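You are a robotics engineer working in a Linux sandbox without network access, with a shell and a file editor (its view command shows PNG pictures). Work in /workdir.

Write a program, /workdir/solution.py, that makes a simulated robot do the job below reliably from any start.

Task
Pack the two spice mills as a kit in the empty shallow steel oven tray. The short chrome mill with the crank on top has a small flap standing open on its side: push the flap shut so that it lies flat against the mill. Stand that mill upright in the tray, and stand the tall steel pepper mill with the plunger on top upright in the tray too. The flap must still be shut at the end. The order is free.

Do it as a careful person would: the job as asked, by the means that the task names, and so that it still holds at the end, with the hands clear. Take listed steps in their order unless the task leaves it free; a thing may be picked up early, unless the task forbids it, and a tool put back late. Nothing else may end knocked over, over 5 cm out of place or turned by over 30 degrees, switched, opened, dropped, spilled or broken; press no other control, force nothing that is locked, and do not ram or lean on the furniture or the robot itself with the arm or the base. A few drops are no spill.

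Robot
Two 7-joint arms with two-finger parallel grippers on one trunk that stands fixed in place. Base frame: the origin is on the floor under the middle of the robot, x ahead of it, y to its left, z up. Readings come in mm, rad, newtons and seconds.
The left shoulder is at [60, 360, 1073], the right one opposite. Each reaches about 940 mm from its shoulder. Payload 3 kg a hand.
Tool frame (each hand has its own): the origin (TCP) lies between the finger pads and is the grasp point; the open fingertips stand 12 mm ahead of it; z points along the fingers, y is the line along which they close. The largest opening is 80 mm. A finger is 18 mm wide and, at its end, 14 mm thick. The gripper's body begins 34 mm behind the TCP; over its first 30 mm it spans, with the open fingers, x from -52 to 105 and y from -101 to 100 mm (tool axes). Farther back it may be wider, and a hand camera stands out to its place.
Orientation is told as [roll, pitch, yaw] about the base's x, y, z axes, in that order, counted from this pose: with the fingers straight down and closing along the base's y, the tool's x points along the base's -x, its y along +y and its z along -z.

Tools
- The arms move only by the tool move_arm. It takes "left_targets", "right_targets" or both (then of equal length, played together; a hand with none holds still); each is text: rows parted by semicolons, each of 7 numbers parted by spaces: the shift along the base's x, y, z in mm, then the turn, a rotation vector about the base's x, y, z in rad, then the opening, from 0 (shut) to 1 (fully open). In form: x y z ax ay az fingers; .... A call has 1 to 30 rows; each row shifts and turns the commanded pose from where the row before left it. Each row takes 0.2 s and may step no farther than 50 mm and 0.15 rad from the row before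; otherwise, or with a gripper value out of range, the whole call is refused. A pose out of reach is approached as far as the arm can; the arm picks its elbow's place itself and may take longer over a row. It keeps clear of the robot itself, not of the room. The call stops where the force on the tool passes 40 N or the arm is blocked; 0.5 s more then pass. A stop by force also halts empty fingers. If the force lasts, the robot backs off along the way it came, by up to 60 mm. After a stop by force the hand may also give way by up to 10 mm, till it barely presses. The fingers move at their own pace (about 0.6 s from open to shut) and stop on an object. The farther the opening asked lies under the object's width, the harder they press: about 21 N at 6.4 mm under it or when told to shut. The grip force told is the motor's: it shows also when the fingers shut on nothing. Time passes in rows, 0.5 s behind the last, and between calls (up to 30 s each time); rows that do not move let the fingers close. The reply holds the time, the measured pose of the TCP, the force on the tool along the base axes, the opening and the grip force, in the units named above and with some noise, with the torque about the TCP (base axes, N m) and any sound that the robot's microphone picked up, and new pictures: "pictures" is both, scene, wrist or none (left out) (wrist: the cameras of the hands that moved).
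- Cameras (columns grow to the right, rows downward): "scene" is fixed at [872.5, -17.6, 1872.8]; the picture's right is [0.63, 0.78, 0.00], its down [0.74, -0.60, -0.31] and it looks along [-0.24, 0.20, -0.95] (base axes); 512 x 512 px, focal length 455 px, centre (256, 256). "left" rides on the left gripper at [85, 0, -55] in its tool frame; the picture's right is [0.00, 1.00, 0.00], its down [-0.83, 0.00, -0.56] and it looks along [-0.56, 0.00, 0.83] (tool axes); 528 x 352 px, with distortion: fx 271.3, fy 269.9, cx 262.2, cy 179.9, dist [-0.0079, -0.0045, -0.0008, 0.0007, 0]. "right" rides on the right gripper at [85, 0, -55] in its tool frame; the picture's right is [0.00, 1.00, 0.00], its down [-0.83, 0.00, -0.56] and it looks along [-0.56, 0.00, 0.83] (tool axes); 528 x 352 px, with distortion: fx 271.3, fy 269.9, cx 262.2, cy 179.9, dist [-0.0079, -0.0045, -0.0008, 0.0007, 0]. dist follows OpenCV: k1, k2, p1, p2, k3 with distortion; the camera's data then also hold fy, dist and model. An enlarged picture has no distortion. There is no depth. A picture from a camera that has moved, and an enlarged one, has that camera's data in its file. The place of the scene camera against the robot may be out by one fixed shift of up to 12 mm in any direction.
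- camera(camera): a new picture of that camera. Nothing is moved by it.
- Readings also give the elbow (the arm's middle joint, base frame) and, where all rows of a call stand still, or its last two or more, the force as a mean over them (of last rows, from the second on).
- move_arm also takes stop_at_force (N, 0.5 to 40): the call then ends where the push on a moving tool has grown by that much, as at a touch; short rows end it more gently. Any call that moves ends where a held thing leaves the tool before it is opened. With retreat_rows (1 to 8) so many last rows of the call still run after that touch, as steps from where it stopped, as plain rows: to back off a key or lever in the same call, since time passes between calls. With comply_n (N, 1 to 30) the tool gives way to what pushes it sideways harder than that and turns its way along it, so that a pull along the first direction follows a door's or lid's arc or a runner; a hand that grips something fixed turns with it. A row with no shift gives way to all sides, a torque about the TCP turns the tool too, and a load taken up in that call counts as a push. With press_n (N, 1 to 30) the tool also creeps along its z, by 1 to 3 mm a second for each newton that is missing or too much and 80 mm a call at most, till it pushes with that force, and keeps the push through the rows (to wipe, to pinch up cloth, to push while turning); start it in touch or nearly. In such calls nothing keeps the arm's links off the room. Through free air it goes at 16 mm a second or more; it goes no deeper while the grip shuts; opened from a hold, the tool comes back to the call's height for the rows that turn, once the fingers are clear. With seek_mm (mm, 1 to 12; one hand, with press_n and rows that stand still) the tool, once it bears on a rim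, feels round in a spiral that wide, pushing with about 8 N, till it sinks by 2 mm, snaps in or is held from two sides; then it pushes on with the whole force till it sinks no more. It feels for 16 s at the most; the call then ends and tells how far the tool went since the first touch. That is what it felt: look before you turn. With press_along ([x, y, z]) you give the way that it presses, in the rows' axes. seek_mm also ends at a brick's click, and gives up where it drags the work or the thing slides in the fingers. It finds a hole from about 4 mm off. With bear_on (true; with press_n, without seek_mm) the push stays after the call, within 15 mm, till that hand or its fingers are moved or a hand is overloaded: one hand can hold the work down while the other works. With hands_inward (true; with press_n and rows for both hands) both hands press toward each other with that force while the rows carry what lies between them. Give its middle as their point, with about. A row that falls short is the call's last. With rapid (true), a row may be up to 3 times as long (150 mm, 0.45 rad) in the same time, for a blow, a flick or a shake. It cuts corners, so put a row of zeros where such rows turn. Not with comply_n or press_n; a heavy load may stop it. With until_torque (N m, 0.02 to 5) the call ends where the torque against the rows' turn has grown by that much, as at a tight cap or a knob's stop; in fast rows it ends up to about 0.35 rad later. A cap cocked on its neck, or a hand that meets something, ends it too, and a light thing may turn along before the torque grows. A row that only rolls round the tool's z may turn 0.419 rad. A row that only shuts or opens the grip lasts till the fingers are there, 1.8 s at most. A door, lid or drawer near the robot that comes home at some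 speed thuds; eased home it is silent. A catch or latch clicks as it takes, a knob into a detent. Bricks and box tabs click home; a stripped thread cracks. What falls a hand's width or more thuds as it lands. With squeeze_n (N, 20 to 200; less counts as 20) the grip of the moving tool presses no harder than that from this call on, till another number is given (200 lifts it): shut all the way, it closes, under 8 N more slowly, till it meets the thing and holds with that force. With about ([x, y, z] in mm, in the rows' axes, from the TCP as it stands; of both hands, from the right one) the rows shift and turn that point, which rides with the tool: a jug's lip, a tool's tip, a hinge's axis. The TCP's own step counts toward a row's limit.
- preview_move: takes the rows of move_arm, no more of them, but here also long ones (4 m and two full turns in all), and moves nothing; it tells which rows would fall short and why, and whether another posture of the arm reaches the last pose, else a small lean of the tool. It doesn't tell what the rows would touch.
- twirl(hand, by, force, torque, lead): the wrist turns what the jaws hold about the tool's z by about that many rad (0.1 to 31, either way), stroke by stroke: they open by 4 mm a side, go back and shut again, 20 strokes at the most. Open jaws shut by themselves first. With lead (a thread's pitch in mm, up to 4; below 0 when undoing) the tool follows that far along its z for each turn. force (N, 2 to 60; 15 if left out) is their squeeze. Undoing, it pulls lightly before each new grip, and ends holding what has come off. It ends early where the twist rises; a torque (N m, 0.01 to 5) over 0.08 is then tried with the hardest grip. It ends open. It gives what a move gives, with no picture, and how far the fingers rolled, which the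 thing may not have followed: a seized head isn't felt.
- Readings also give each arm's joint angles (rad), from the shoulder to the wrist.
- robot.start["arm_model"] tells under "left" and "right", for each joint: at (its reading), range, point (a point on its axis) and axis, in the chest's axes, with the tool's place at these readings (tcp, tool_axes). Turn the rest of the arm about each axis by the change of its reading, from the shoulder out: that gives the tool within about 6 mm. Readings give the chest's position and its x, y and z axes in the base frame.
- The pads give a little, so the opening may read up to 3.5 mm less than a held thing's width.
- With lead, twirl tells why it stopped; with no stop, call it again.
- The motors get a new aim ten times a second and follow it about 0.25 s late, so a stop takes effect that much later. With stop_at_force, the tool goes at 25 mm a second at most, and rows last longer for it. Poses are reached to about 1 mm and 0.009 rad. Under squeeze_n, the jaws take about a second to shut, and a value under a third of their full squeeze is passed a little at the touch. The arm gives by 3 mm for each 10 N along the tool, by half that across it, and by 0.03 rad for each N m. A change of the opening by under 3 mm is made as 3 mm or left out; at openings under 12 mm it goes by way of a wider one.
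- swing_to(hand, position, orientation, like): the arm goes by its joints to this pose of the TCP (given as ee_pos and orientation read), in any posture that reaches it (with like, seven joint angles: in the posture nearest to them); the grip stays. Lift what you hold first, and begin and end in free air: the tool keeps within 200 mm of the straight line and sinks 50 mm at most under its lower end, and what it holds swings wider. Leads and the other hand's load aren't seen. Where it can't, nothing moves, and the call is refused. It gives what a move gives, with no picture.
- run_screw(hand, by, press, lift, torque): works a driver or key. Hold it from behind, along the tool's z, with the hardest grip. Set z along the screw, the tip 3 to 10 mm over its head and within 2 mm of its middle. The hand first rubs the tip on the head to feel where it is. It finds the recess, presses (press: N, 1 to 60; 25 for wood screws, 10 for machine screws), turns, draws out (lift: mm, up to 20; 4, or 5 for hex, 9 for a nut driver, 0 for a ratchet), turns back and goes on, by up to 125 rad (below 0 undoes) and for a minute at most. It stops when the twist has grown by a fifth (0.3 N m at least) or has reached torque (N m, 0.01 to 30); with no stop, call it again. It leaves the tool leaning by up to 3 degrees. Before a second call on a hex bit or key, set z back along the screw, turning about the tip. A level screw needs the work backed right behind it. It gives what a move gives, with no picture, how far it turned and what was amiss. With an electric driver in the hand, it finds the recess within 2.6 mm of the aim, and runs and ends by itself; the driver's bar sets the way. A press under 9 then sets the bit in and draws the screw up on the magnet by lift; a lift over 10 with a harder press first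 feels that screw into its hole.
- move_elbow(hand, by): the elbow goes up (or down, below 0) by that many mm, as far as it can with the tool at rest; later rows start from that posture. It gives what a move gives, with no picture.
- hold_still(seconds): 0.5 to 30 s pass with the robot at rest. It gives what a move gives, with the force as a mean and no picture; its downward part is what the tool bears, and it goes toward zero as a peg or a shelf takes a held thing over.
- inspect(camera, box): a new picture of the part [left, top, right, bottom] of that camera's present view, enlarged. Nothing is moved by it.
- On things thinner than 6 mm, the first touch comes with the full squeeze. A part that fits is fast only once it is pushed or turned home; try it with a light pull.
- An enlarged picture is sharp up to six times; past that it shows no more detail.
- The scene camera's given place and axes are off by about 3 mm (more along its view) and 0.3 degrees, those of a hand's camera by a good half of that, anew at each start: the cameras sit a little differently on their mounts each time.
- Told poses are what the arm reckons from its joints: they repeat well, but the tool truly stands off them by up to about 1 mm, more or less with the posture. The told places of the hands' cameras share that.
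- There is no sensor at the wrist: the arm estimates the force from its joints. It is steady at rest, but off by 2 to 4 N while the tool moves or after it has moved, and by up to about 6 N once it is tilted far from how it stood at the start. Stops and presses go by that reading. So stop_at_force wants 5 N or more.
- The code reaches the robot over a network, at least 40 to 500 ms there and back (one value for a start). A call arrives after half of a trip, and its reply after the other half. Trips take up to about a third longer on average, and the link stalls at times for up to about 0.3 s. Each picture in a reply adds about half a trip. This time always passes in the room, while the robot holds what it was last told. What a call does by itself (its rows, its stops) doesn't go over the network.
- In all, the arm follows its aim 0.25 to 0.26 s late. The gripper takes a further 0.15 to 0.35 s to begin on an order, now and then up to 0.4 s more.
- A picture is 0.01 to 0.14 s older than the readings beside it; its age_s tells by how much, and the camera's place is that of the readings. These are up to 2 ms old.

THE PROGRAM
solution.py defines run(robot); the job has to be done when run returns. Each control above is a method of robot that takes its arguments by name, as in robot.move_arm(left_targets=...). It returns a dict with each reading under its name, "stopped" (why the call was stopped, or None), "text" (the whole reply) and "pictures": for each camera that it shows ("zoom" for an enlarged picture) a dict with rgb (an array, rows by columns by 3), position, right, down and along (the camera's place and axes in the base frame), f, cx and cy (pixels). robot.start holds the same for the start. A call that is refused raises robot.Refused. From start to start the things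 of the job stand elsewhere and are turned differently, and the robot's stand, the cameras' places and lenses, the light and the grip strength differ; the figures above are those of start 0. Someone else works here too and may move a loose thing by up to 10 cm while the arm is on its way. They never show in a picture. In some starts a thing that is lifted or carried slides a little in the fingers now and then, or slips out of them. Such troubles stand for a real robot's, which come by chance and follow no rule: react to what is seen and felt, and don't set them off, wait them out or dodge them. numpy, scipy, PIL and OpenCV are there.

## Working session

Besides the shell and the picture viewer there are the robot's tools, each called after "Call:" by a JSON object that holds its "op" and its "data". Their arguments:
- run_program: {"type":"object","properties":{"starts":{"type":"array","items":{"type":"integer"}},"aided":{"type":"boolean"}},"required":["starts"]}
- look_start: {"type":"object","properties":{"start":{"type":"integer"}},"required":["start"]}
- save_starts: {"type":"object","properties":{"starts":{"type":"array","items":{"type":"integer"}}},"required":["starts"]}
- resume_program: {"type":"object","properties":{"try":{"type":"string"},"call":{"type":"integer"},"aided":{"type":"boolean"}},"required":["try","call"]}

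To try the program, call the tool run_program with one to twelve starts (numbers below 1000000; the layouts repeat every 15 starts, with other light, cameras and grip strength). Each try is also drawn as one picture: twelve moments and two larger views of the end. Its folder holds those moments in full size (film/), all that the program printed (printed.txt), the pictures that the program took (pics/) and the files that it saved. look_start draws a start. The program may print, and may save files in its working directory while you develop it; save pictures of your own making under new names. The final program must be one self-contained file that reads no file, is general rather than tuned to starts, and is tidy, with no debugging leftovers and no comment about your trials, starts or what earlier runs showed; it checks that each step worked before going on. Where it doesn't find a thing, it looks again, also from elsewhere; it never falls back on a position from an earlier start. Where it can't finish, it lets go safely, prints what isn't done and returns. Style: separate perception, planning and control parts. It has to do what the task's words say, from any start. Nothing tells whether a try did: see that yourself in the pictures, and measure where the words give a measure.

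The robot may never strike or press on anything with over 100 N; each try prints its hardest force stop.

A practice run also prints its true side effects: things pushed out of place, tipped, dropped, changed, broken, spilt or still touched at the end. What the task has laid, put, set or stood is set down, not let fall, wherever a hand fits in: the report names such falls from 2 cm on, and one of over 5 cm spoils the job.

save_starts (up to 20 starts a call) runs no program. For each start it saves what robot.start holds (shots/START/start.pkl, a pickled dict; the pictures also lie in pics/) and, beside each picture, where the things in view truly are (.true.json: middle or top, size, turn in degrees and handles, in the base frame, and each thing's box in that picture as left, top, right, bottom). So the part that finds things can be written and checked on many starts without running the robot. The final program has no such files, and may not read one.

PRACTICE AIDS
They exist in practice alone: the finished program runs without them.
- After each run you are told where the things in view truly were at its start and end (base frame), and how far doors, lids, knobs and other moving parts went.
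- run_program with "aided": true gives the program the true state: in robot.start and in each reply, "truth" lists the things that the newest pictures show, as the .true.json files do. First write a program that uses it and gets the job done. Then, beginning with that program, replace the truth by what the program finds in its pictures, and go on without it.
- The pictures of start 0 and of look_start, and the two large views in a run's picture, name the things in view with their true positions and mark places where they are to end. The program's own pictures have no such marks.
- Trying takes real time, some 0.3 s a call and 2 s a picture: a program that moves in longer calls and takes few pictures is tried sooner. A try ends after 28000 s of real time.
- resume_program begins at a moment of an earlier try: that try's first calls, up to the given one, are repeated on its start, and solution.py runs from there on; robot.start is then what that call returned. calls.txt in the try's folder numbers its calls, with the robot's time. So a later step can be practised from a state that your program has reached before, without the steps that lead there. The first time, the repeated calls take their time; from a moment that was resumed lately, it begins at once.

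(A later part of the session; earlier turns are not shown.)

```bash
cd /workdir/dev; cat parts/40_find.py parts/50_plan.py
```

```text
CHANCE = 0.25  # the support that a well placed wrong outline gets


def lattice(reach, step):
    """Level shifts on a square grid."""
    ticks = step * np.arange(-round(reach / step), round(reach / step) + 1)
    return np.stack(np.meshgrid(ticks, ticks, [0.0], indexing='ij'), -1).reshape(-1, 3)


def sweep(view, thing, tiles, step):
    """Map of a view's support for a thing, over tiles x tiles squares of 25 x 25 places around it."""
    tile, found = lattice(12 * step, step), np.zeros((tiles, 25, tiles, 25))
    for i, j in np.ndindex(tiles, tiles):
        there = thing.moved(25 * step * np.array([i - (tiles - 1) / 2, j - (tiles - 1) / 2, 0]))
        if view.shows(there.foot + 60 * UP + tile[::12]).any():
            outline = view.outline(there, 1.5 * step)
            seen = view.shows(outline[0][::len(outline[0]) // 6] + tile[:, None]).mean(1)
            found[i, :, j] = (view.support(outline, tile, step / 2).mean(1) - CHANCE * seen).reshape(25, 25)
    return found.reshape(25 * tiles, -1)


def candidates(views, variants, reach, step):
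    """Yields the places within `reach` that the views speak for most, each with its best variant, best first."""
    tiles, spread = math.ceil(2 * reach / step / 25), 2 * round(8 / step) + 1
    maps = np.array([sum(ndimage.maximum_filter(sweep(view, variant, tiles, step), spread).clip(-0.1) for view in views)
                     for variant in variants])
    maps = ndimage.gaussian_filter(maps, (0, 0.8, 0.8))
    best = maps.max(0)
    while best.max() > -0.05:
        i, j = np.unravel_index(best.argmax(), best.shape)
        yield variants[maps[:, i, j].argmax()].moved(step * np.array([i - (len(best) - 1) / 2, j - (len(best) - 1) / 2, 0]))
        best[max(i - 8, 0):i + 9, max(j - 8, 0):j + 9] = -1


class Fit:
    """A thing fitted to several views. Each view may shift it a little, as no camera sits just where it is told."""

    def __init__(self, views, thing):
        self.views, self.thing = views, thing
        self.shifts = np.zeros((len(views), 3))
        self.scores = np.zeros(len(views))

    def choose(self, variants, reach, step):
        """Takes the variant of the thing that most edges speak for."""
        grid, trials = lattice(reach, step), []
        for variant in variants:
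            evidence, shifts, scores = 0.0, [], []
            for view, shift in zip(self.views, self.shifts):
                outline = view.outline(variant.moved(shift), max(2 * step, 2))
                totals = view.support(outline, grid, max(0.6 * step, 0.7)).sum(1)
                seen = view.shows(outline[0] + grid[totals.argmax()])
                evidence += totals.max() - CHANCE * seen.sum()
                shifts.append(shift + grid[totals.argmax()])
                scores.append(totals.max() / max(seen.sum(), 0.6 * len(seen)))
            trials.append((evidence, variant, np.array(shifts), np.array(scores)))
        _, self.thing, self.shifts, self.scores = max(trials, key=lambda trial: trial[0])

    def spun(self, limit, step):
        return [self.thing.moved(spin=angle) for angle in angles(-limit, limit, step)]

    def result(self):
        """The thing where the views put it, near and steep ones counting most; None where they don't bear it out."""
        if (self.scores - 0.3).clip(0).sum() < (0.12 if len(self.views) == 1 else 0.33):
            return None
        sights = np.array([view.eye for view in self.views]) - self.thing.foot
        errors = 1 + 0.006 * (sights ** 2).sum(1) / sights[:, 2]
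        weights = (self.scores - 0.3).clip(0, 0.25) / errors ** 2
        weights *= apart(self.shifts, self.shifts[weights.argmax()]) < 22
        return self.thing.moved(weights @ self.shifts / weights.sum())


def fit_standing(views, guess):
    """Fits a thing that stands about where it is guessed. A crank mill's turn need not be known."""
    fit = Fit(views, guess)
    if isinstance(guess, Tray):
        fit.choose(fit.spun(8, 2), 18, 3)
        fit.choose(fit.spun(1.5, 0.5), 3, 1)
    elif isinstance(guess, TallMill):
        fit.choose([guess], 20, 2)
    elif guess.crank is None:
        fit.thing = replace(guess, crank=guess.USUAL_CRANK)
        fit.choose(fit.spun(180, 6), 20, 2)
        fit.choose(fit.spun(4, 1), 2, 1)
        mill = fit.thing
        opened = [replace(mill.moved(spin=angle), crank=mill.crank - angle, flap=mill.USUAL_FLAP)
                  for angle in angles(-180, 176, 4)]
        fit.choose([mill, replace(mill, flap=0.0), *opened], 0, 1)
        fit.choose([replace(fit.thing, flap=angle) for angle in angles(0, 70, 5)], 0, 1)
    else:
        fit.choose(fit.spun(12, 4), 20, 2)
        fit.choose(fit.spun(3, 1), 2, 1)
    fit.choose([fit.thing], 1.5, 0.5)
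    return fit.result()


def fit_held(view, expected):
    """Fits a mill that may have slid down between the pads, seen from close above."""
    fit = Fit([view], expected)
    fit.choose([expected.moved(-drop * UP) for drop in range(-6, 48, 2)], 12, 1)
    fit.choose([fit.thing.moved(-drop * UP) for drop in range(-2, 3)], 1, 0.5)
    return fit.result()


class Eyes:
    """Takes the pictures and finds the things in them."""

    def __init__(self, robot):
        self.robot = robot

    def look(self, *cameras):
        return {camera: View(self.robot.camera(camera=camera)['pictures'][camera]) for camera in cameras}

    def _enlarged(self, camera, view, mill):
        middle = mill.world(UP * mill.HEIGHT * 0.55)
        if view.scale(middle) > 1.5:
            return view
        box = view.project(middle) + 115 * view.scale(middle) * np.array([[-1], [1]])
        box = box.clip(0, view.size).astype(int).ravel().tolist()
        return View(self.robot.inspect(camera=camera, box=box)['pictures']['zoom'])

    def confirm(self, views, guess):
        """The thing as a closer look shows it near the guess, or None."""
        close = [self._enlarged(camera, view, guess) if isinstance(guess, Mill) else view
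                 for camera, view in views.items() if view.shows(guess.corners()).mean() > 0.45]
        return fit_standing(close, guess) if close else None

    def tray(self, views, centre, reach):
        variants = [Tray(centre).moved(spin=angle) for angle in angles(0, 174, 6)]
        guess = next(candidates(views.values(), variants, reach, 8), None)
        return guess and self.confirm(views, guess)

    def mill(self, views, kind, centre, reach, tray, others):
        """Searches for a standing mill of that kind within `reach` of the centre, apart from the other mills."""
        guesses = (guess for guess in candidates(views.values(), [kind(centre)], reach, 4)
                   if all(apart(guess.foot, other.foot) > 40 for other in others))
        for _, guess in zip(range(5), guesses):
            mill = self.confirm(views, kind(tray.ground(guess.foot)) if tray else guess)
            if mill:
                return mill
        return None


# ---------------------------------------------------------------- planning

class Chain:
    """Kinematics and bulk of one arm. All methods work on batches of postures."""

    HAND = [((0, y, z), r) for y in (-84, -42, 0, 42, 84) for z, r in ((-53, 21), (-85, 26))] + [
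        ((-36, 0, -54), 19), ((-36, 0, -72), 19), ((94, 0, -63), 22), ((55, 0, -82), 12),
        ((0, 48, 2), 13), ((0, -48, 2), 13), ((0, 55, -22), 15), ((0, -55, -22), 15)]

    def __init__(self, start, name):
        model = start['arm_model'][name]
        chest, origin = np.array(start['chest axes']).T, np.array(start['chest position'])
        self.zero = np.array(model['at'])
        self.low, self.high = np.array(model['range']).T
        self.points = np.array(model['point']) @ chest.T + origin
        self.axes = unit(np.array(model['axis']) @ chest.T)
        self.tcp = chest @ model['tcp'] + origin
        self.tool = Rotation.from_matrix(chest @ np.array(model['tool_axes']).T).as_matrix()
        self.skew = np.cross(np.eye(3), self.axes[:, None])
        self.shoulder = self.points[1]

        elbow, wrist, ahead = self.points[3], self.points[5], self.tool[:, 2]
        forearm = self.axes[4] * np.sign(self.axes[4] @ (wrist - elbow))
        offset = (self.tcp - wrist) - ahead * (ahead @ (self.tcp - wrist))
        housing = unit(np.cross(ahead, offset))
        balls = [(2, elbow + k * self.axes[3], 68) for k in (-45, 45)]
        balls += [(4, wrist + a * forearm + b * housing, r) for a, b, r in (
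            (-290, 0, 62), (-230, 0, 62), (-180, 35, 55), (-130, 80, 40), (-70, 88, 42),
            (0, 78, 56), (0, 30, 58))]
        balls += [(5, wrist, 52), (5, wrist + offset / 2, 50)]
        balls += [(5, self.tcp - back * ahead, 48) for back in (135, 170, 205, 245)]
        balls += [(6, self.tcp + self.tool @ (x, 70, -124), 22) for x in (-14, 14)]
        self.is_hand = np.arange(len(balls) + len(self.HAND)) >= len(balls)
        balls += [(6, self.tcp + self.tool @ centre, r) for centre, r in self.HAND]
        self.link, self.centres, self.radii = (np.array(column) for column in zip(*balls))

    def _links(self, q):
        d = (q - self.zero)[..., None, None]
        joints = np.eye(3) + np.sin(d) * self.skew + (1 - np.cos(d)) * (self.skew @ self.skew)
        turns, shifts = [np.eye(3)], [0.0]
        for i, point in enumerate(self.points):
            shifts.append(shifts[-1] + (turns[-1] @ (point - joints[:, i] @ point)[..., None])[..., 0])
            turns.append(turns[-1] @ joints[:, i])
        return np.stack(turns[1:], 1), np.stack(shifts[1:], 1)

    def pose(self, q):
        """TCP, tool axes and Jacobian (metres, radians)."""
        turns, shifts = self._links(q)
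        tcp = turns[:, 6] @ self.tcp + shifts[:, 6]
        axes = (turns @ self.axes[..., None])[..., 0]
        points = (turns @ self.points[..., None])[..., 0] + shifts
        columns = np.concatenate([np.cross(axes, tcp[:, None] - points) / 1000, axes], 2)
        return tcp, turns[:, 6] @ self.tool, columns.swapaxes(1, 2)

    def balls(self, q):
        turns, shifts = self._links(q)
        return np.concatenate([self.centres[self.link == i] @ turns[:, i].swapaxes(1, 2) + shifts[:, i, None]
                               for i in np.unique(self.link)], 1)

    def solve(self, q, tcp, axes, rounds):
        """Least joint motion to the pose, as the robot does it. Gives postures and their ease (0: missed)."""
        for done in range(rounds + 1):
            at, tool, jac = self.pose(q)
            error = np.concatenate([(tcp - at) / 1000, turn_between(tool, axes)], 1)
            gram = jac @ jac.swapaxes(1, 2)
            if done < rounds:
                step = (jac.swapaxes(1, 2) @ np.linalg.solve(gram + 1e-4 * np.eye(6), error[..., None]))[..., 0]
                q = np.clip(q + step / np.abs(2 * step).max(1, keepdims=True).clip(1), self.low, self.high)
        reached = (np.linalg.norm(error[:, :3], axis=1) < 0.002) & (np.linalg.norm(error[:, 3:], axis=1) < 0.01)
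        limits = np.minimum(q - self.low, self.high - q).min(1) / 0.3
        agility = np.sqrt(np.linalg.det(gram).clip(0)) / 0.035
        return q, np.where(reached, np.minimum(limits, agility), 0.0)


def side_axes(heading, tilt):
    """Tool axes for fingers that point along `heading`, dipped by `tilt`, with the camera on top."""
    z = level(heading) * math.cos(tilt) - UP * math.sin(tilt)
    y = level(heading - math.pi / 2)
    return np.stack([np.cross(y, z), y, z], -1)


def camera_pose(eye, target):
    """TCP and tool axes that put the hand camera at `eye`, looking at `target`, fingers on the far side."""
    along = unit(target - eye)
    right = unit(np.cross(UP, along))
    axes = np.column_stack([right, np.cross(along, right), along]) @ HAND_CAMERA_AXES
    return eye - axes @ HAND_CAMERA_AT, axes


def posts_of(mills):
    return np.array([post for mill in mills for post in mill.posts()])


def gap_to_posts(centres, radii, posts):
    """Least gap between balls (..., n, 3) and upright posts given as rows of x, y, top, radius."""
    if not len(posts):
        return np.full(centres.shape[:-2], np.inf)
    posts = np.asarray(posts)
    d = centres[..., None, :] - posts[:, :3]
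    aside, above = np.hypot(d[..., 0], d[..., 1]) - posts[:, 3], d[..., 2]
    return (np.hypot(aside.clip(0), above.clip(0)) - radii[:, None]).min((-1, -2))


@dataclass
class Pick:
    arm: str
    posture: np.ndarray
    heading: float
    flap_side: int
    score: float


class Planner:
    """Chooses arm, posture and headings so that a whole pick and place stays easy and clear."""

    CLUTTER = 45.0
    HOVER = 290.0
    LIFT = 42.0
    SHORT = 4.0
    RETREAT = ((55.0, 0.0), (55.0, 70.0))
    GOOD = 0.3

    def __init__(self, start, facing):
        self.chains = {name: Chain(start, name) for name in ARMS}
        self.facing = facing
        self.random = np.random.default_rng(0)
        self.trunk = [(*chain.shoulder[:2], chain.shoulder[2] + 90, 100) for chain in self.chains.values()]

    def grip_point(self, mill, foot, heading):
        return foot + UP * mill.GRIP - self.SHORT * side_axes(heading, mill.TILT)[..., 2]

    def approach(self, mill, foot, heading):
        """The TCP's three stations on the way to a grip: high behind the mill, lower, and right before it."""
        grip, ahead = self.grip_point(mill, foot, heading), level(heading)
        back = grip - 110 * ahead
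        return back + UP * (self.HOVER - mill.GRIP), back + UP * 70, grip - 55 * ahead

    def _trace(self, arm, q, path, posts, own=()):
        """Follows straight legs through (tcp, axes) poses. Gives the last postures and the worst margins (1: ample)."""
        chain = self.chains[arm]
        margin, links = np.ones(len(q)), ~chain.is_hand
        for goal, axes in path:
            tcp, tool, _ = chain.pose(q)
            twist = turn_between(tool, axes)
            length = max(np.linalg.norm(goal - tcp, axis=1).max() / 40, np.linalg.norm(twist, axis=1).max() / 0.2)
            for share in np.linspace(0, 1, int(length) + 2)[1:]:
                q, ease = chain.solve(q, tcp + share * (goal - tcp), turn(share * twist) @ tool, 2)
                balls = chain.balls(q)
                height = (balls[:, links, 2] - chain.radii[links]).min(1) - COUNTER_Z
                margin = np.min([margin, ease, (height - self.CLUTTER) / 20,
                                 gap_to_posts(balls, chain.radii, posts) / 35,
                                 gap_to_posts(balls[:, links], chain.radii[links], own) / 35,
                                 gap_to_posts(balls[:, 4:], chain.radii[4:], self.trunk) / 35], axis=0)
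        return q, margin

    def _from_behind(self, heading):
        """Cost of reaching in from the far side, where the clutter stands."""
        off = np.abs(wrap(heading - self.facing))
        return 0.05 * off + 1.5 * (off - math.radians(95)).clip(0)

    def _headings(self, mill):
        """Rows of heading, the side of the tool's y on which the flap then is (0: none) and cost."""
        if isinstance(mill, CrankMill):
            return np.array([(mill.yaw + side * (math.pi / 2 + skew), side, 0.9 * skew)
                             for side in (-1, 1) for skew in angles(0, 24, 12)])
        return np.array([(self.facing + angle, 0, 0.0) for angle in angles(-105, 105, 15)])

    @staticmethod
    def _spots(tray, mill, others):
        """Rows of a place in the tray and its cost: well inside, and at the end farther from the other mill."""
        local = np.array([(x, y, tray.FLOOR) for x in (-75, -62, 62, 75) for y in (-28, 0, 28)])
        local = local[(np.abs(local[:, 0]) < 70) | (local[:, 1] == 0)]
        spots = tray.world(local)
        cost = np.abs(local[:, 1]) / 400 + (np.abs(local[:, 0]) - 62) / 100
        if len(others) and isinstance(mill, CrankMill):
            distance = apart(spots, others[0][:3])
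            cost += (distance.max() - distance) / 300
        return spots, cost

    def _grips(self, arm, now, mill, others):
        """The best postures to grip in, with their hover postures, headings, flap sides, margins and costs."""
        chain = self.chains[arm]
        options = self._headings(mill)
        options = options[self._from_behind(options[:, 0]) < 0.9]
        heading, side, cost = np.repeat(options, 1200 // len(options), axis=0).T
        grip, axes = self.grip_point(mill, mill.foot, heading), side_axes(heading, mill.TILT)
        q, ease = chain.solve(self.random.uniform(chain.low, chain.high, (len(heading), 7)), grip, axes, 25)
        easy = np.flatnonzero(ease > self.GOOD)
        if not len(easy):
            return None
        keep = easy[np.unique(np.c_[np.round(q / 0.25), heading][easy], axis=0, return_index=True)[1]]
        q, heading, side, cost, grip, axes = (a[keep] for a in (q, heading, side, cost, grip, axes))
        path = [(point, axes) for point in (grip, *self.approach(mill, mill.foot, heading)[::-1])]
        hover, margin = self._trace(arm, q, path, others, mill.posts())
        cost = cost + self._from_behind(heading) + 0.02 * np.abs(hover - now).sum(1)
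        best = [i for i in np.argsort(cost - margin)[:14] if margin[i] > self.GOOD]
        return [a[best] for a in (q, hover, heading, side, margin, cost)] if best else None

    def _carries(self, arm, q, heading, mill, tray, others):
        """For each gripping posture: the best spot and heading to set the mill down, their margin and cost."""
        spots, spot_cost = self._spots(tray, mill, others)
        ends = self.facing + angles(-105, 105, 15)
        i, j, k = np.indices((len(q), len(spots), len(ends))).reshape(3, -1)
        end, spot, swing = ends[k], spots[j], wrap(ends[k] - heading[i])
        axes, grip = side_axes(end, mill.TILT), self.grip_point(mill, spot, end)
        lifted = self.grip_point(mill, at_height(mill.foot, COUNTER_Z + self.LIFT), heading[i])
        hover, _, front = self.approach(mill, spot, end)
        path = [(lifted, side_axes(heading[i], mill.TILT)), (grip + UP * (self.LIFT - tray.FLOOR), axes),
                (grip, axes), (front, axes), (hover, axes)]
        margin = self._trace(arm, q[i], path, others)[1]
        own = mill.posts()
        for share in np.linspace(0, 1, 15)[1:]:
            swung = (own[:, :3] - mill.foot) @ turn(-share * swing[:, None] * UP)
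            carried = (mill.foot + share * (spot - mill.foot))[:, None] + swung * (1, 1, 0)
            margin = np.minimum(margin, gap_to_posts(carried, own[:, 3], others) / 25)
        cost = spot_cost[j] + self._from_behind(end) + 0.08 * np.abs(swing) + 9 * (np.abs(swing) > 2.6)
        merit = (margin - cost - 9 * (margin < self.GOOD)).reshape(len(q), -1)
        best = merit.argmax(1) + np.arange(len(q)) * merit.shape[1]
        return spot[best], end[best], margin[best], cost[best]

    def pick(self, postures, mill, tray, others):
        """How to take a mill so that it can also be put in the tray, or None."""
        found, others = [], posts_of(others)
        for arm, now in postures.items():
            distance = np.linalg.norm(mill.foot - self.chains[arm].shoulder)
            grips = self._grips(arm, now, mill, others) if distance < 980 else None
            if grips is None:
                continue
            q, hover, heading, side, margin, cost = grips
            if not tray.holds(mill):
                _, _, onward, extra = self._carries(arm, q, heading, mill, tray, others)
                cost = cost + np.where(onward > self.GOOD, extra, 2)
                margin = np.minimum(margin, onward)
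            merit = margin - cost - distance / 1200
            i = merit.argmax()
            found.append(Pick(arm, hover[i], wrap(heading[i]), int(side[i]), merit[i]))
        return max(found, key=lambda pick: pick.score, default=None)

    def place(self, arm, posture, heading, mill, tray, others):
        """The spot in the tray and the heading there for a mill that is held, or None."""
        best = self._carries(arm, posture[None], np.array([heading]), mill, tray, posts_of(others))
        spot, end, margin, _ = (a[0] for a in best)
        return (spot, end) if margin > self.GOOD / 2 else None

    def viewpoint(self, arm, eye, target):
        """An elbow-up posture with the hand camera at `eye`, looking at `target`, or None."""
        chain = self.chains[arm]
        tcp, axes = camera_pose(eye, target)
        swivel, roll = (a.ravel() for a in np.meshgrid([-0.3, 0, 0.3], [-2.5, -0.8, 0.9]))
        seeds = np.tile([0, -0.4, 0, 2.1, 0, 1.4, 0], (len(roll), 1))
        seeds[:, 0] = bearing(tcp - chain.shoulder) * np.sign(chain.axes[0, 2]) + swivel
        seeds[:, 6] = roll
        q, ease = chain.solve(seeds.clip(chain.low, chain.high), tcp, axes, 30)
        score = ease.clip(0, 1) - 0.2 * np.abs(q[:, 2]) - 0.1 * np.abs(q[:, 4])
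        return q[score.argmax()] if ease[score.argmax()] > self.GOOD else None

    def rest(self, arm, centre):
        """A posture drawn back and outward, from which the hand camera overlooks the work."""
        shoulder = self.chains[arm].shoulder
        for outward in np.radians([50, 35, 20, 0]):
            eye = shoulder + 330 * level(self.facing + np.sign(shoulder[1]) * outward)
            posture = self.viewpoint(arm, np.array([*eye[:2], COUNTER_Z + 470]), centre)
            if posture is not None:
                return posture
        return self.chains[arm].zero

    def transit(self, arm, now, goal):
        """Postures that lead from `now` to `goal` with the arm above everything that stands on the counter."""
        chain = self.chains[arm]
        legs = int(np.abs(goal - now).max() / 0.9) + 1
        q = now + np.arange(1, legs + 1)[:, None] / legs * (goal - now)
        for _ in range(3):
            tcp, axes, _ = chain.pose(q)
            lack = (COUNTER_Z + self.HOVER - (chain.balls(q)[..., 2] - chain.radii)[:, 4:].min(1)).clip(0)
            q = chain.solve(q, tcp + lack[:, None] * UP, axes, 4)[0]
        return [*q[:-1], goal]
```

```bash
cd /workdir/dev; cat parts/60_arm.py parts/70_job.py; cat dbg_tail.py; cat build.sh
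```

```text
# ---------------------------------------------------------------- control

class Arm:
    """Moves one arm and keeps its latest readings."""

    def __init__(self, robot, name, planner):
        self.robot, self.name, self.planner = robot, name, planner
        self.chain = planner.chains[name]
        self.opening = 1.0
        self._read(robot.start)

    def _read(self, reply):
        self.tcp = np.array(reply[f'{self.name}_ee_pos'], float)
        self.axes = Rotation.from_euler('xyz', reply[f'{self.name}_orientation']).as_matrix() @ TOOL_DOWN
        self.posture = np.array(reply[f'{self.name}_joint angles'], float)
        self.gap = reply[f'{self.name}_finger_gap']
        self.stopped = reply['stopped']

    @property
    def heading(self):
        return bearing(self.axes[:, 2])

    def _play(self, rows, **options):
        for first in range(0, len(rows), 30):
            text = '; '.join(' '.join(f'{value:.4f}' for value in row) for row in rows[first:first + 30])
            self._read(self.robot.move_arm(**{f'{self.name}_targets': text}, **options))
            if self.stopped:
                return False
        return True

    def move(self, tcp, axes=None, step=35.0, **options):
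        """Goes straight to the pose, `step` mm a row. False where it was stopped or fell short."""
        shift = tcp - self.tcp
        twist = turn_between(self.axes, self.axes if axes is None else axes)
        count = int(max(np.linalg.norm(shift) / step, np.linalg.norm(twist) / min(0.14, step / 200 + 0.02))) + 1
        done = self._play([[*shift / count, *twist / count, self.opening]] * count, **options)
        return done and np.linalg.norm(self.tcp - tcp) < 6

    def jaws(self, *openings):
        """Takes the jaws through the openings and lets them settle."""
        self.opening = openings[-1]
        self._play([[0.0] * 6 + [value] for value in (*openings, self.opening, self.opening)])

    def swing(self, goal):
        """Goes by the joints to a posture in free air. False where it didn't get there."""
        if np.abs(self.posture - goal).max() < 0.05:
            return True
        for q in self.planner.transit(self.name, self.posture, goal):
            tcp, axes, _ = (a[0] for a in self.chain.pose(q[None]))
            orientation = Rotation.from_matrix(axes @ TOOL_DOWN).as_euler('xyz')
            try:
                self._read(self.robot.swing_to(hand=self.name, position=tcp.tolist(),
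                                               orientation=orientation.tolist(), like=q.tolist()))
            except self.robot.Refused:
                continue
            if self.stopped:
                return False
        return np.abs(self.posture - goal).max() < 0.35

    def rise(self):
        if self.tcp[2] < COUNTER_Z + self.planner.HOVER - 10:
            self.move(at_height(self.tcp, COUNTER_Z + self.planner.HOVER + 5))


class Setback(Exception):
    """A step didn't work out. The job goes on from a new look."""


class Transfer:
    """One go at a mill: reach it, shut its flap, grip it, carry it to the tray and stand it there."""

    LEG = 55.0
    PAST_FLAP = 10.5

    def __init__(self, eyes, planner, arm, pick, mill, tray, others):
        self.eyes, self.planner, self.arm, self.pick = eyes, planner, arm, pick
        self.mill, self.tray, self.others = mill, tray, others
        self.way_out = []
        self.gripped = None
        self.in_air = False
        self.slide = 0.0

    def run(self):
        try:
            self._reach()
            self._take()
            if not self.tray.holds(self.mill):
                self._carry()
        finally:
            self._let_go()

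    def _require(self, condition, trouble):
        if not condition:
            raise Setback(f'{self.mill.name}: {trouble}')

    # looking

    def _view(self):
        return self.eyes.look(self.arm.name)[self.arm.name]

    def _sight(self, leeway):
        """Finds the standing mill anew with the hand's own camera."""
        mill = self.eyes.confirm(self.eyes.look(self.arm.name), self.mill)
        self._require(mill and apart(mill.foot, self.mill.foot) < leeway
                      and abs(wrap(mill.yaw - self.mill.yaw)) < math.radians(11), 'it is not where it was seen')
        self.mill = mill

    def _others_moved(self, views, own):
        """Follows the other mill. One that is hidden counts as unmoved."""
        before = self.others
        self.others = [self.eyes.confirm(views, other)
                       or self.eyes.mill(views, type(other), other.foot, 140, self.tray, [own]) or other
                       for other in before]
        return any(apart(a.foot, b.foot) > 20 for a, b in zip(before, self.others))

    def _tray_moved(self, views):
        before = self.tray
        self.tray = self.eyes.tray(views, before.foot, 190) or before
        return apart(before.foot, self.tray.foot) > 12 or abs(math.sin(before.yaw - self.tray.yaw)) > 0.1

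    def _carried(self, mill):
        """Where a mill that stood so at the grip is now, if it hasn't slid."""
        _, tcp, axes = self.gripped
        rotation = self.arm.axes @ axes.T
        return replace(mill, foot=self.arm.tcp + rotation @ (mill.foot - tcp), axes=rotation @ mill.axes)

    def _hanging(self):
        return self._carried(self.mill).moved(-self.slide * UP)

    def _clearance(self):
        foot = self._hanging().foot
        return foot[2] - self.tray.ground(foot)[2]

    def _holding(self):
        return self.arm.gap > self.mill.WIDTH - 12

    def _sits_well(self):
        """Measures how far the mill has slid down between the pads."""
        expected = self._carried(self.gripped[0])
        seen = self._holding() and fit_held(self._view(), expected)
        if seen:
            slide = expected.foot[2] - seen.foot[2]
            self.slide = slide if slide > 3 else 0.0
        return bool(seen) and self.slide < 22

    # moving

    def _reach(self):
        """Brings the open jaws before the mill, with a new look at each station."""
        arm, heading = self.arm, self.pick.heading
        axes = side_axes(heading, self.mill.TILT)
        self._require(arm.swing(self.pick.posture), 'the arm did not get there')
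        self._sight(22)
        self._require(not self._others_moved(self.eyes.look(*CAMERAS), self.mill), 'the other mill was moved')
        for station, step in ((1, 30), (2, 20)):
            point = self.planner.approach(self.mill, self.mill.foot, heading)[station]
            self.way_out = [Planner.RETREAT[1]] * (station - 1)
            self._require(arm.move(point + self.PAST_FLAP * self.pick.flap_side * axes[:, 1], axes, step),
                          'the way to it is blocked')
            self._sight(15)

    def _take(self):
        """Pushes the flap in with one finger, where there is one, and closes the jaws on the mill."""
        arm, heading = self.arm, self.pick.heading
        axes, grip = side_axes(heading, self.mill.TILT), self.planner.grip_point(self.mill, self.mill.foot, heading)
        path = [(grip, 12)]
        if self.pick.flap_side:
            outward = self.pick.flap_side * axes[:, 1]
            slant = level(heading) * math.cos(self.mill.yaw - heading)
            path = [(grip + self.PAST_FLAP * outward + 42 * slant, 12), (grip - 7 * outward + 25 * slant, 3),
                    (grip + 1.7 * outward, 4)]
            self.mill = replace(self.mill, flap=0.0)
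        self.way_out = Planner.RETREAT
        for point, step in path:
            self._require(arm.move(point, axes, step), 'the fingers were stopped')
        arm.jaws(0.0)
        self._require(abs(arm.gap - self.mill.WIDTH) < 4, f'the jaws read {arm.gap:.0f} mm')
        seen = fit_held(self._view(), self.mill)
        self._require(seen, 'it is not seen between the fingers')
        self.gripped = (seen, arm.tcp, arm.axes)

    def _carry(self):
        """Takes the mill to a place in the tray, following the tray if that is moved; failing that, back again."""
        place = None
        for _ in range(5):
            views = self.eyes.look(*CAMERAS)
            if not self._tray_moved(views) and place and self._lower():
                return
            self._others_moved(views, self._hanging())
            place = self.planner.place(self.arm.name, self.arm.posture, self.arm.heading, self._hanging(),
                                       self.tray, self.others)
            if place is None:
                break
            self._travel(*place)
        if self.in_air:
            self._travel(self.mill.foot, self.pick.heading)
        self._require(False, 'no place for it was found in the tray')

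    def _travel(self, foot, heading):
        """Carries the mill just above the rim, checking the hold after each leg and making up for any sliding."""
        arm, self.in_air = self.arm, True
        for _ in range(25):
            goal = self.planner.grip_point(self.mill, at_height(foot, COUNTER_Z + Planner.LIFT + self.slide), heading)
            swing = wrap(heading - arm.heading)
            legs = math.ceil(max(apart(goal, arm.tcp) / self.LEG, abs(swing) / 0.4, 1))
            if goal[2] - arm.tcp[2] > 5:
                done, legs = arm.move(at_height(arm.tcp, goal[2]), step=10), 0
            else:
                done = arm.move(arm.tcp + (goal - arm.tcp) / legs, side_axes(arm.heading + swing / legs, self.mill.TILT), 12)
            well = self._sits_well()
            self._require(self._holding(), 'it slipped out of the fingers')
            if done and legs == 1:
                return
            self._require(done and well or self.tray.rim_under(self._hanging()), 'it does not sit well in the fingers')
        self._require(False, 'it could not be carried there')

    def _lower(self):
        """Sets the mill down by touch. False where it comes to rest on something higher than the ground."""
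        for _ in range(3):
            self.arm.move(self.arm.tcp - UP * (self._clearance() + 6), step=2, stop_at_force=7)
            self._sits_well()
            if self._clearance() < 4 or not self._holding():
                self.in_air = False
                return True
        return False

    def _let_go(self):
        """Stands down what is held, opens the jaws and backs out at the height at which the hand passes the crank."""
        arm = self.arm
        if self.in_air and self._holding():
            self._lower()
        if arm.opening < 1:
            stood = self.gripped and self._holding()
            arm.jaws(0.75, 0.85, 1.0)
            if stood:
                low = self.planner.grip_point(self.mill, self.tray.ground(self._hanging().foot), arm.heading)[2]
                if arm.tcp[2] > low + 3:
                    arm.move(at_height(arm.tcp, low), step=4, stop_at_force=10)
        for back, up in self.way_out:
            arm.move(arm.tcp - back * level(arm.heading) + up * UP, step=12 + up / 5)
        arm.rise()


class Job:
    """Looks, packs the next mill that isn't packed, and looks again, until both are seen to be."""

    ROUNDS = 9
    KINDS = (CrankMill, TallMill)

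    def __init__(self, robot):
        scene = View(robot.start['pictures']['scene'])
        self.centre = scene.eye + scene.axes[2] * (COUNTER_Z - scene.eye[2]) / scene.axes[2, 2]
        self.eyes = Eyes(robot)
        self.planner = Planner(robot.start, bearing(self.centre))
        self.arms = {name: Arm(robot, name, self.planner) for name in ARMS}
        self.rests = {name: self.planner.rest(name, self.centre) for name in ARMS}

    def run(self):
        for remaining in range(self.ROUNDS, -1, -1):
            tray, mills = self._survey()
            faults = self._faults(tray, mills)
            if not (faults and tray and remaining and self._pack_next(tray, mills)):
                break
        print('Not done: ' + '; '.join(faults) if faults else 'Done: both mills stand in the tray, the flap is shut.')

    def _park(self):
        for name, arm in self.arms.items():
            arm.rise()
            arm.swing(self.rests[name])

    def _lookouts(self):
        """Parks the arms; then, each time it is asked for more, puts a hand camera over another part of the work."""
        self._park()
        yield
        for name, aside in (('left', 130), ('left', 380), ('right', -130), ('right', -380)):
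            target = self.centre + aside * level(self.planner.facing + math.pi / 2)
            posture = self.planner.viewpoint(name, target - 240 * level(self.planner.facing) + 450 * UP, target)
            if posture is not None:
                self.arms[name].swing(posture)
                yield
                self._park()

    def _survey(self):
        """The tray (or None) and the mills that are found standing, by kind."""
        tray, mills = None, {}
        for _ in self._lookouts():
            views = self.eyes.look(*CAMERAS)
            tray = tray or self.eyes.tray(views, self.centre, 390)
            for kind in self.KINDS[::-1]:
                mill = mills.get(kind) or self.eyes.mill(views, kind, self.centre, 590, tray, mills.values())
                if mill:
                    mills[kind] = mill
            if tray and len(mills) == len(self.KINDS):
                break
        self._park()
        return tray, mills

    def _faults(self, tray, mills):
        faults = [] if tray else ['the tray was not found']
        for kind in self.KINDS:
            if kind not in mills:
                faults.append(f'the {kind.name} was not found standing')
                continue
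            if mills[kind].flap_open:
                faults.append('the flap is open')
            if not (tray and tray.holds(mills[kind])):
                faults.append(f'the {kind.name} is not in the tray')
        return faults

    def _pack_next(self, tray, mills):
        """Has a go at the first mill that needs it and can be reached. False where there is none."""
        self.planner.facing = bearing(tray.foot)
        for kind in self.KINDS:
            mill = mills.get(kind)
            if mill is None or tray.holds(mill) and not mill.flap_open:
                continue
            others = [other for other in mills.values() if other is not mill]
            pick = self.planner.pick({name: arm.posture for name, arm in self.arms.items()}, mill, tray, others)
            if pick:
                try:
                    Transfer(self.eyes, self.planner, self.arms[pick.arm], pick, mill, tray, others).run()
                except Setback as setback:
                    print(f'{setback}; looking again.')
                return True
        return False


def run(robot):
    Job(robot).run()


# DEV ONLY
import builtins, time as _t
_F = open('dbg.txt', 'w')
np.set_printoptions(precision=1, suppress=True, linewidth=200)
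def _s(x):
    if isinstance(x, Thing):
        t = f'{type(x).__name__}{x.foot} y{math.degrees(x.yaw):.0f}'
        return t + (f' c{math.degrees(x.crank):.0f} f{math.degrees(x.flap or 0):.0f}' if getattr(x, 'crank', None) is not None else '')
    if isinstance(x, Pick): return f'Pick {x.arm} h{math.degrees(x.heading):.0f} side{x.flap_side} sc{x.score:.2f} q{(x.posture*100).round()}'
    if isinstance(x, (tuple, list)): return '(' + ', '.join(map(_s, x)) + ')'
    if isinstance(x, dict): return _s(list(x.values()))
    return f'{x:.2f}' if isinstance(x, float) else str(x)
def _log(*a): builtins.print(*a, file=_F, flush=True)
def _wrap(cls, name, fmt):
    f = getattr(cls, name)
    def g(self, *a, **k):
        t = _t.process_time(); r = f(self, *a, **k); _log(fmt(self, a, r), f'[{_t.process_time() - t:.1f}s]' if _t.process_time() - t > 1 else ''); return r
    setattr(cls, name, g)
_wrap(Fit, 'result', lambda s, a, r: f'    fit {(s.scores*100).round()} {_s(r) if r else "NO " + _s(s.thing)}')
_wrap(Arm, 'move', lambda s, a, r: f'  {s.name} move {s.tcp} err {np.linalg.norm(s.tcp - a[0]):.1f} gap {s.gap} {"STOP " + s.stopped[:150] if s.stopped else ""}')
_wrap(Arm, 'jaws', lambda s, a, r: f'  {s.name} jaws {s.gap}')
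_wrap(Planner, 'pick', lambda s, a, r: _s(r))
_wrap(Planner, 'place', lambda s, a, r: 'place ' + _s(r))
_wrap(Job, '_survey', lambda s, a, r: 'SURVEY ' + _s(r))
_wrap(Transfer, '_sits_well', lambda s, a, r: f'  held {r} slide {s.slide:.0f} clear {s._clearance():.1f}')
def print(*a): _log('PRINT', *a); builtins.print(*a)
cd /workdir/dev; cat parts/*.py > final.py
if [ "$1" = final ]; then cp final.py ../solution.py; else cat final.py dbg_tail.py > ../solution.py; fi
python3 -c "import ast;ast.parse(open('/workdir/solution.py').read())"; python3 -m pyflakes final.py 2>/dev/null; wc -l final.py
```

```bash
cd /workdir/dev; cat per1.py; echo -----; cat t4.py; echo -----; cat t6.py; echo -----; cat t8.py; echo -----; cat plantest.py; echo ----; cat pv.py; cat summ.sh; ls ../runs; ls ../shots | head -50
```

```text
import pickle, glob, sys, time
sys.path.insert(0,'/workdir/dev')
from mont import *
PRE=1.0; MINB=1.0
for p in ('10_base','20_things','30_view','40_find'): exec(open(f'/workdir/dev/parts/{p}.py').read())
np.set_printoptions(precision=2,suppress=True,linewidth=200)
def things_of(tr,st):
    T={t['name']:t for t in tr}
    if 'chrome crank mill' in T:
        m=T['chrome crank mill']; fl=math.radians(T['mill hatch']['now']) if 'mill hatch' in T else st[0].flap if 0 in st else .7
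        st[0]=CrankMill(np.array([*m['centre'][:2],m['foot_top_z'][0]]),turn(UP*math.radians(m['yaw']-90)),math.radians(-38),fl); st['tilt0']=m['tilt']
    if 'steel pepper mill' in T:
        m=T['steel pepper mill']; st[1]=TallMill(np.array([*m['centre'][:2],m['foot_top_z'][0]])); st['tilt1']=m['tilt']
    if 'oven tray' in T:
        m=T['oven tray']; st[2]=Tray(np.array([*m['centre'][:2],900.]),turn(UP*math.radians(m['yaw'])))
def logs(pat='007_*'):
    for f in sorted(glob.glob(f'/workdir/runs/{pat}/log.pkl')):
        L=pickle.load(open(f,'rb')); st={}
        for e in L:
            things_of(e['truth'],st); e['T']=dict(st); e['run']=f.split('/')[-2]
        for a,b in zip(L[::-1][1:],L[::-1]):
            if a['tag']==b['tag']: a['T']=b['T']
        yield L
def draw(pic,things,k=1,col=(0,255,0)):
    v=View(pic); im=cv2.resize(pic['rgb'],None,fx=k,fy=k,interpolation=cv2.INTER_CUBIC)
    for t in things:
        for p in v.project(v.outline(t,3)[0]): cv2.circle(im,tuple(np.round((p+.5)*k-.5).clip(-99,9999).astype(int).tolist()),1,col,-1)
    return im

import json
def rp(run,n):
    f=glob.glob(f'/workdir/runs/{run}/pics/{n:03d}_*.png')[0]; p=json.load(open(f[:-3]+'json')); p['rgb']=cv2.imread(f)[...,::-1].copy(); return p
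def CM(x,y,z,yaw,c=-38,f=0): return CrankMill(np.array([x,y,z],float),turn(UP*math.radians(yaw)),None if c is None else math.radians(c),None if f is None else math.radians(f))

_res=Fit.result
def _keep(self):
    global LAST; LAST=self; return _res(self)
Fit.result=_keep
def FS(V,g): fit_standing(V,g); return LAST
def FH(v,g): fit_held(v,g); return LAST
-----
from per1 import *
import per1
from scipy import ndimage
def sweep(view, thing, reach, step):
    tiles=int(2*reach/step/25)+1; tile=lattice(12*step,step)
    out=np.zeros((tiles,25,tiles,25),np.float32)
    for i,j in np.ndindex(tiles,tiles):
        t=thing.moved(25*step*np.array([i-(tiles-1)/2,j-(tiles-1)/2,0]))
        if not view.shows(t.foot+UP*60+tile[::12]).any(): continue
        o=view.outline(t,SP*step)
        sup=view.support(o,tile,SL*step).mean(1)
        seen=view.shows(o[0][::len(o[0])//6]+tile[:,None]).mean(1)
        out[i,:,j]=(sup-BASE*seen).reshape(25,25)
    return out.reshape(25*tiles,-1)
def candidates(views,variants,reach,step,n=4):
    total=np.array([sum(ndimage.maximum_filter(sweep(v,t,reach,step),DIL if step<6 else 3).clip(-.1) for v in views) for t in variants])
    total=ndimage.gaussian_filter(total,(0,.8,.8))
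    best,which=total.max(0),total.argmax(0); out=[]
    for _ in range(n):
        i,j=np.unravel_index(best.argmax(),best.shape)
        out.append((variants[which[i,j]].moved(step*np.array([i-(len(best)-1)/2,j-(len(best)-1)/2,0])),best[i,j]))
        best[max(i-9,0):i+10,max(j-9,0):j+10]=-9
    return out
SP,SL,BASE,DIL=1.5,.5,.25,5
if __name__=='__main__':
  for a in sys.argv[2:]: exec(a); per1.PRE=PRE; per1.MINB=MINB
  R={0:[],1:[],2:[]}; t0=time.time()
  for L in logs(sys.argv[1]):
    for tag in ('rest','end'):
        E=[e for e in L if e['tag']==tag and 'zoom' not in e]
        if not E: continue
        V=[View(e['pic']) for e in E]; T=E[-1]['T']; sc=E[0]['pic']; ctr=sc['position']+sc['along']*(900-sc['position'][2])/sc['along'][2]
        for i,var,reach,step in ((0,[CrankMill(ctr)],490,4),(1,[TallMill(ctr)],490,4),(2,[Tray(ctr,turn(UP*a)) for a in np.radians(np.arange(0,180,6))],290,8)):
            C=candidates(V,var,reach,step); d=[np.linalg.norm((c.foot-T[i].foot)[:2]) for c,_ in C]
            k=int(np.argmin(d)); ok=d[k]<25
            other=max(s for (c,s),x in zip(C,d) if x>25)
            R[i].append((k if ok else 9,C[k][1] if ok else 0,other,d[k]))
            if not ok or k: print(E[0]['run'],tag,i,[(c.foot[:2].round(),round(float(s),2)) for c,s in C],T[i].foot)
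  for i in R:
    a=np.array(R[i]); print(i,len(a),'rank',np.bincount(a[:,0].astype(int)),'true',np.percentile(a[:,1],[0,10,50]),'false',np.percentile(a[:,2],[50,90,100]),'margin',np.percentile(a[:,1]-a[:,2],[0,10,50]),'err',np.percentile(a[:,3],[50,100]))
  print(time.time()-t0)
-----
from per1 import *
HAND_CAMERA_AT = np.array([85.0, 0.0, -55.0])
HAND_CAMERA_AXES = unit([[0, 1, 0], [-0.827, 0, -0.563], [-0.563, 0, 0.827]])
R={}; t0=time.time(); ims=[]
for L in logs(sys.argv[1]):
    for i in (0,1):
        E={e['tag'][:-1]:e for e in L if e['tag'][-1]==str(i) and 'zoom' not in e and e['cam']!='scene'}
        if 'grip' not in E: continue
        def tool(v):
            ax=v.axes.T@HAND_CAMERA_AXES; ax=Rotation.from_matrix(ax).as_matrix(); return v.eye-ax@HAND_CAMERA_AT,ax
        v0=View(E['grip']['pic']); p0,a0=tool(v0); m0=E['grip']['T'][i]
        for tag in ('grip','lift','over','down'):
            v=View(E[tag]['pic']); p,a=tool(v); M=a@a0.T
            ex=replace(m0,foot=p+M@(m0.foot-p0),axes=M@m0.axes)
            f=FH(v,ex); r=f.result() or f.thing; T=E[tag]['T'][i]
            row=[f.scores[0],ex.foot[2]-r.foot[2],0,np.linalg.norm((r.foot-ex.foot)[:2])]
            R.setdefault((i,tag),[]).append(row)
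            if abs(row[1])>4 or row[2]>4: print(E[tag]['run'],i,tag,np.array(row),T.foot,r.foot,E[tag]['T'][f'tilt{i}'])
            if E[tag]['run'] in('007_start2701','007_start3302') and tag in('grip','over'): ims.append(draw(E[tag]['pic'],[r]))
for k in sorted(R):
    a=np.array(R[k]); print(k,len(a),'min',a.min(0)[:2],'med',np.median(a,0),'max',a.max(0))
print(time.time()-t0); mont(ims,3,'a.png')
-----
from per1 import *
ims=[]
for n,z in ((43,900),(51,941)):
    p=rp('008_start0',n); v=View(p)
    for c in (-38,None):
        ex=CM(662.3,384.9,z,-45,c,0 if c else None); r=fit_held(v,ex); print(n,c,r and r.foot)
        ims.append(draw(p,[r or ex]))
    ims.append(np.clip(np.linalg.norm(v.edges,axis=2)*255,0,255).astype(np.uint8)[...,None].repeat(3,2))
mont(ims,3,'a.png')
-----
import pickle,time,os,sys
os.chdir('/tmp'); sys.path.insert(0,'/workdir/dev')
exec(open('/workdir/dev/final.py').read())
from common import load
for a in sys.argv[1:]: exec(a)
tot=[]
for s in range(15):
    d,T=load(s); m=T.get('chrome crank mill')
    if m is None or 'oven tray' not in T or not (T.get('steel pepper mill') or T.get('pepper mill barrel')):
        L=pickle.load(open(sorted(__import__('glob').glob(f'/workdir/runs/00[56]_start{s}/log.pkl'))[0],'rb')); T={t['name']:t for e in L[:3] for t in e['truth']}; m=T['chrome crank mill']
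    A=CrankMill(np.array([*m['centre'][:2],900.]),turn(UP*math.radians(m['yaw']-90)),-.66,.7)
    b=T.get('steel pepper mill') or T['pepper mill barrel']; B=TallMill(np.array([*b['centre'][:2],900.]))
    tr=Tray(np.array([*T['oven tray']['centre'][:2],900.])).moved(spin=math.radians(T['oven tray']['yaw']))
    P=Planner(d,bearing(tr.foot)); post={n:P.rest(n,tr.foot) for n in ARMS}; out=f'{s:2d}'
    for k in (0,1):
        M,O=(A,B) if k==0 else (B,A)
        t=time.time(); p=P.pick(post,M,tr,[O]); t=time.time()-t
        if not p: out+=' | NONE'; continue
        ax=side_axes(p.heading,M.TILT); path=[(x[None],ax[None]) for x in (*P.approach(M,M.foot,p.heading),P.grip_point(M,M.foot,p.heading))]
        q,mg=P._trace(p.arm,p.posture[None],path,posts_of([O]),M.posts())
        sp,end,m2,c2=(a[0] for a in P._carries(p.arm,q,np.array([p.heading]),M,tr,posts_of([O])))
        out+=f' | {p.arm[0]} h{math.degrees(wrap(p.heading-P.facing)):4.0f} s{p.flap_side:2d} m{mg[0]:.2f} -> {tr.local(sp)[:2].round()} h{math.degrees(wrap(end-P.facing)):4.0f} m{m2:.2f} sc{p.score:5.2f} {t:.0f}s'
        tot.append((min(mg[0],m2),p.score))
        if k==0: A=replace(A,foot=sp).moved(spin=end-p.heading)
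    print(out,flush=True)
print(np.mean(tot,0),np.min(tot,0))
----
import sys,cv2,glob
from mont import *
run=sys.argv[1]; ims=[]
for n in sys.argv[2:]:
    for f in sorted(glob.glob(f'/workdir/runs/{run}/pics/{int(n):03d}_*.png')):
        im=cv2.imread(f)[...,::-1]
        if im.shape[0]>360: im=cv2.resize(im,(int(im.shape[1]*352/im.shape[0]),352),interpolation=cv2.INTER_AREA)
        ims.append(lab(im,f.split('/')[-1][:-4]))
mont(ims,3,'/workdir/dev/a.png')
cd /workdir; for d in runs/$1*; do echo $d $(grep -o "MOVED\|^lost\|FALLEN\|REFUSED" $d/dbg.txt) $(grep "^lift0\|^over0" $d/dbg.txt | sed 's/.*| crank \[\[[^]]*, \([0-9.]*\)\], [-0-9.]*, \([0-9]*\)\].*/\1:\2/') $(grep "^lift1\|^over1" $d/dbg.txt | sed 's/.*tall \[\[[^]]*, \([0-9.]*\)\], \([0-9]*\)\].*/\1:\2/') $(grep "jaws [0-6]" $d/dbg.txt | awk '{print $3}'); done
002_start0
003_start0
004_start0
005_start0
005_start1
005_start11
006_start10
006_start12
006_start13
006_start14
006_start2
006_start3
006_start4
006_start5
006_start6
006_start7
006_start8
006_start9
007_start100079
007_start1500
007_start200181
007_start2701
007_start300296
007_start3302
007_start4413
007_start5524
007_start6635
007_start7746
007_start8857
007_start9968
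008_start0
008_start11
008_start2701
0
1
10
11
12
13
14
15
16
17
18
19
2
3
4
5
6
7
8
9
```

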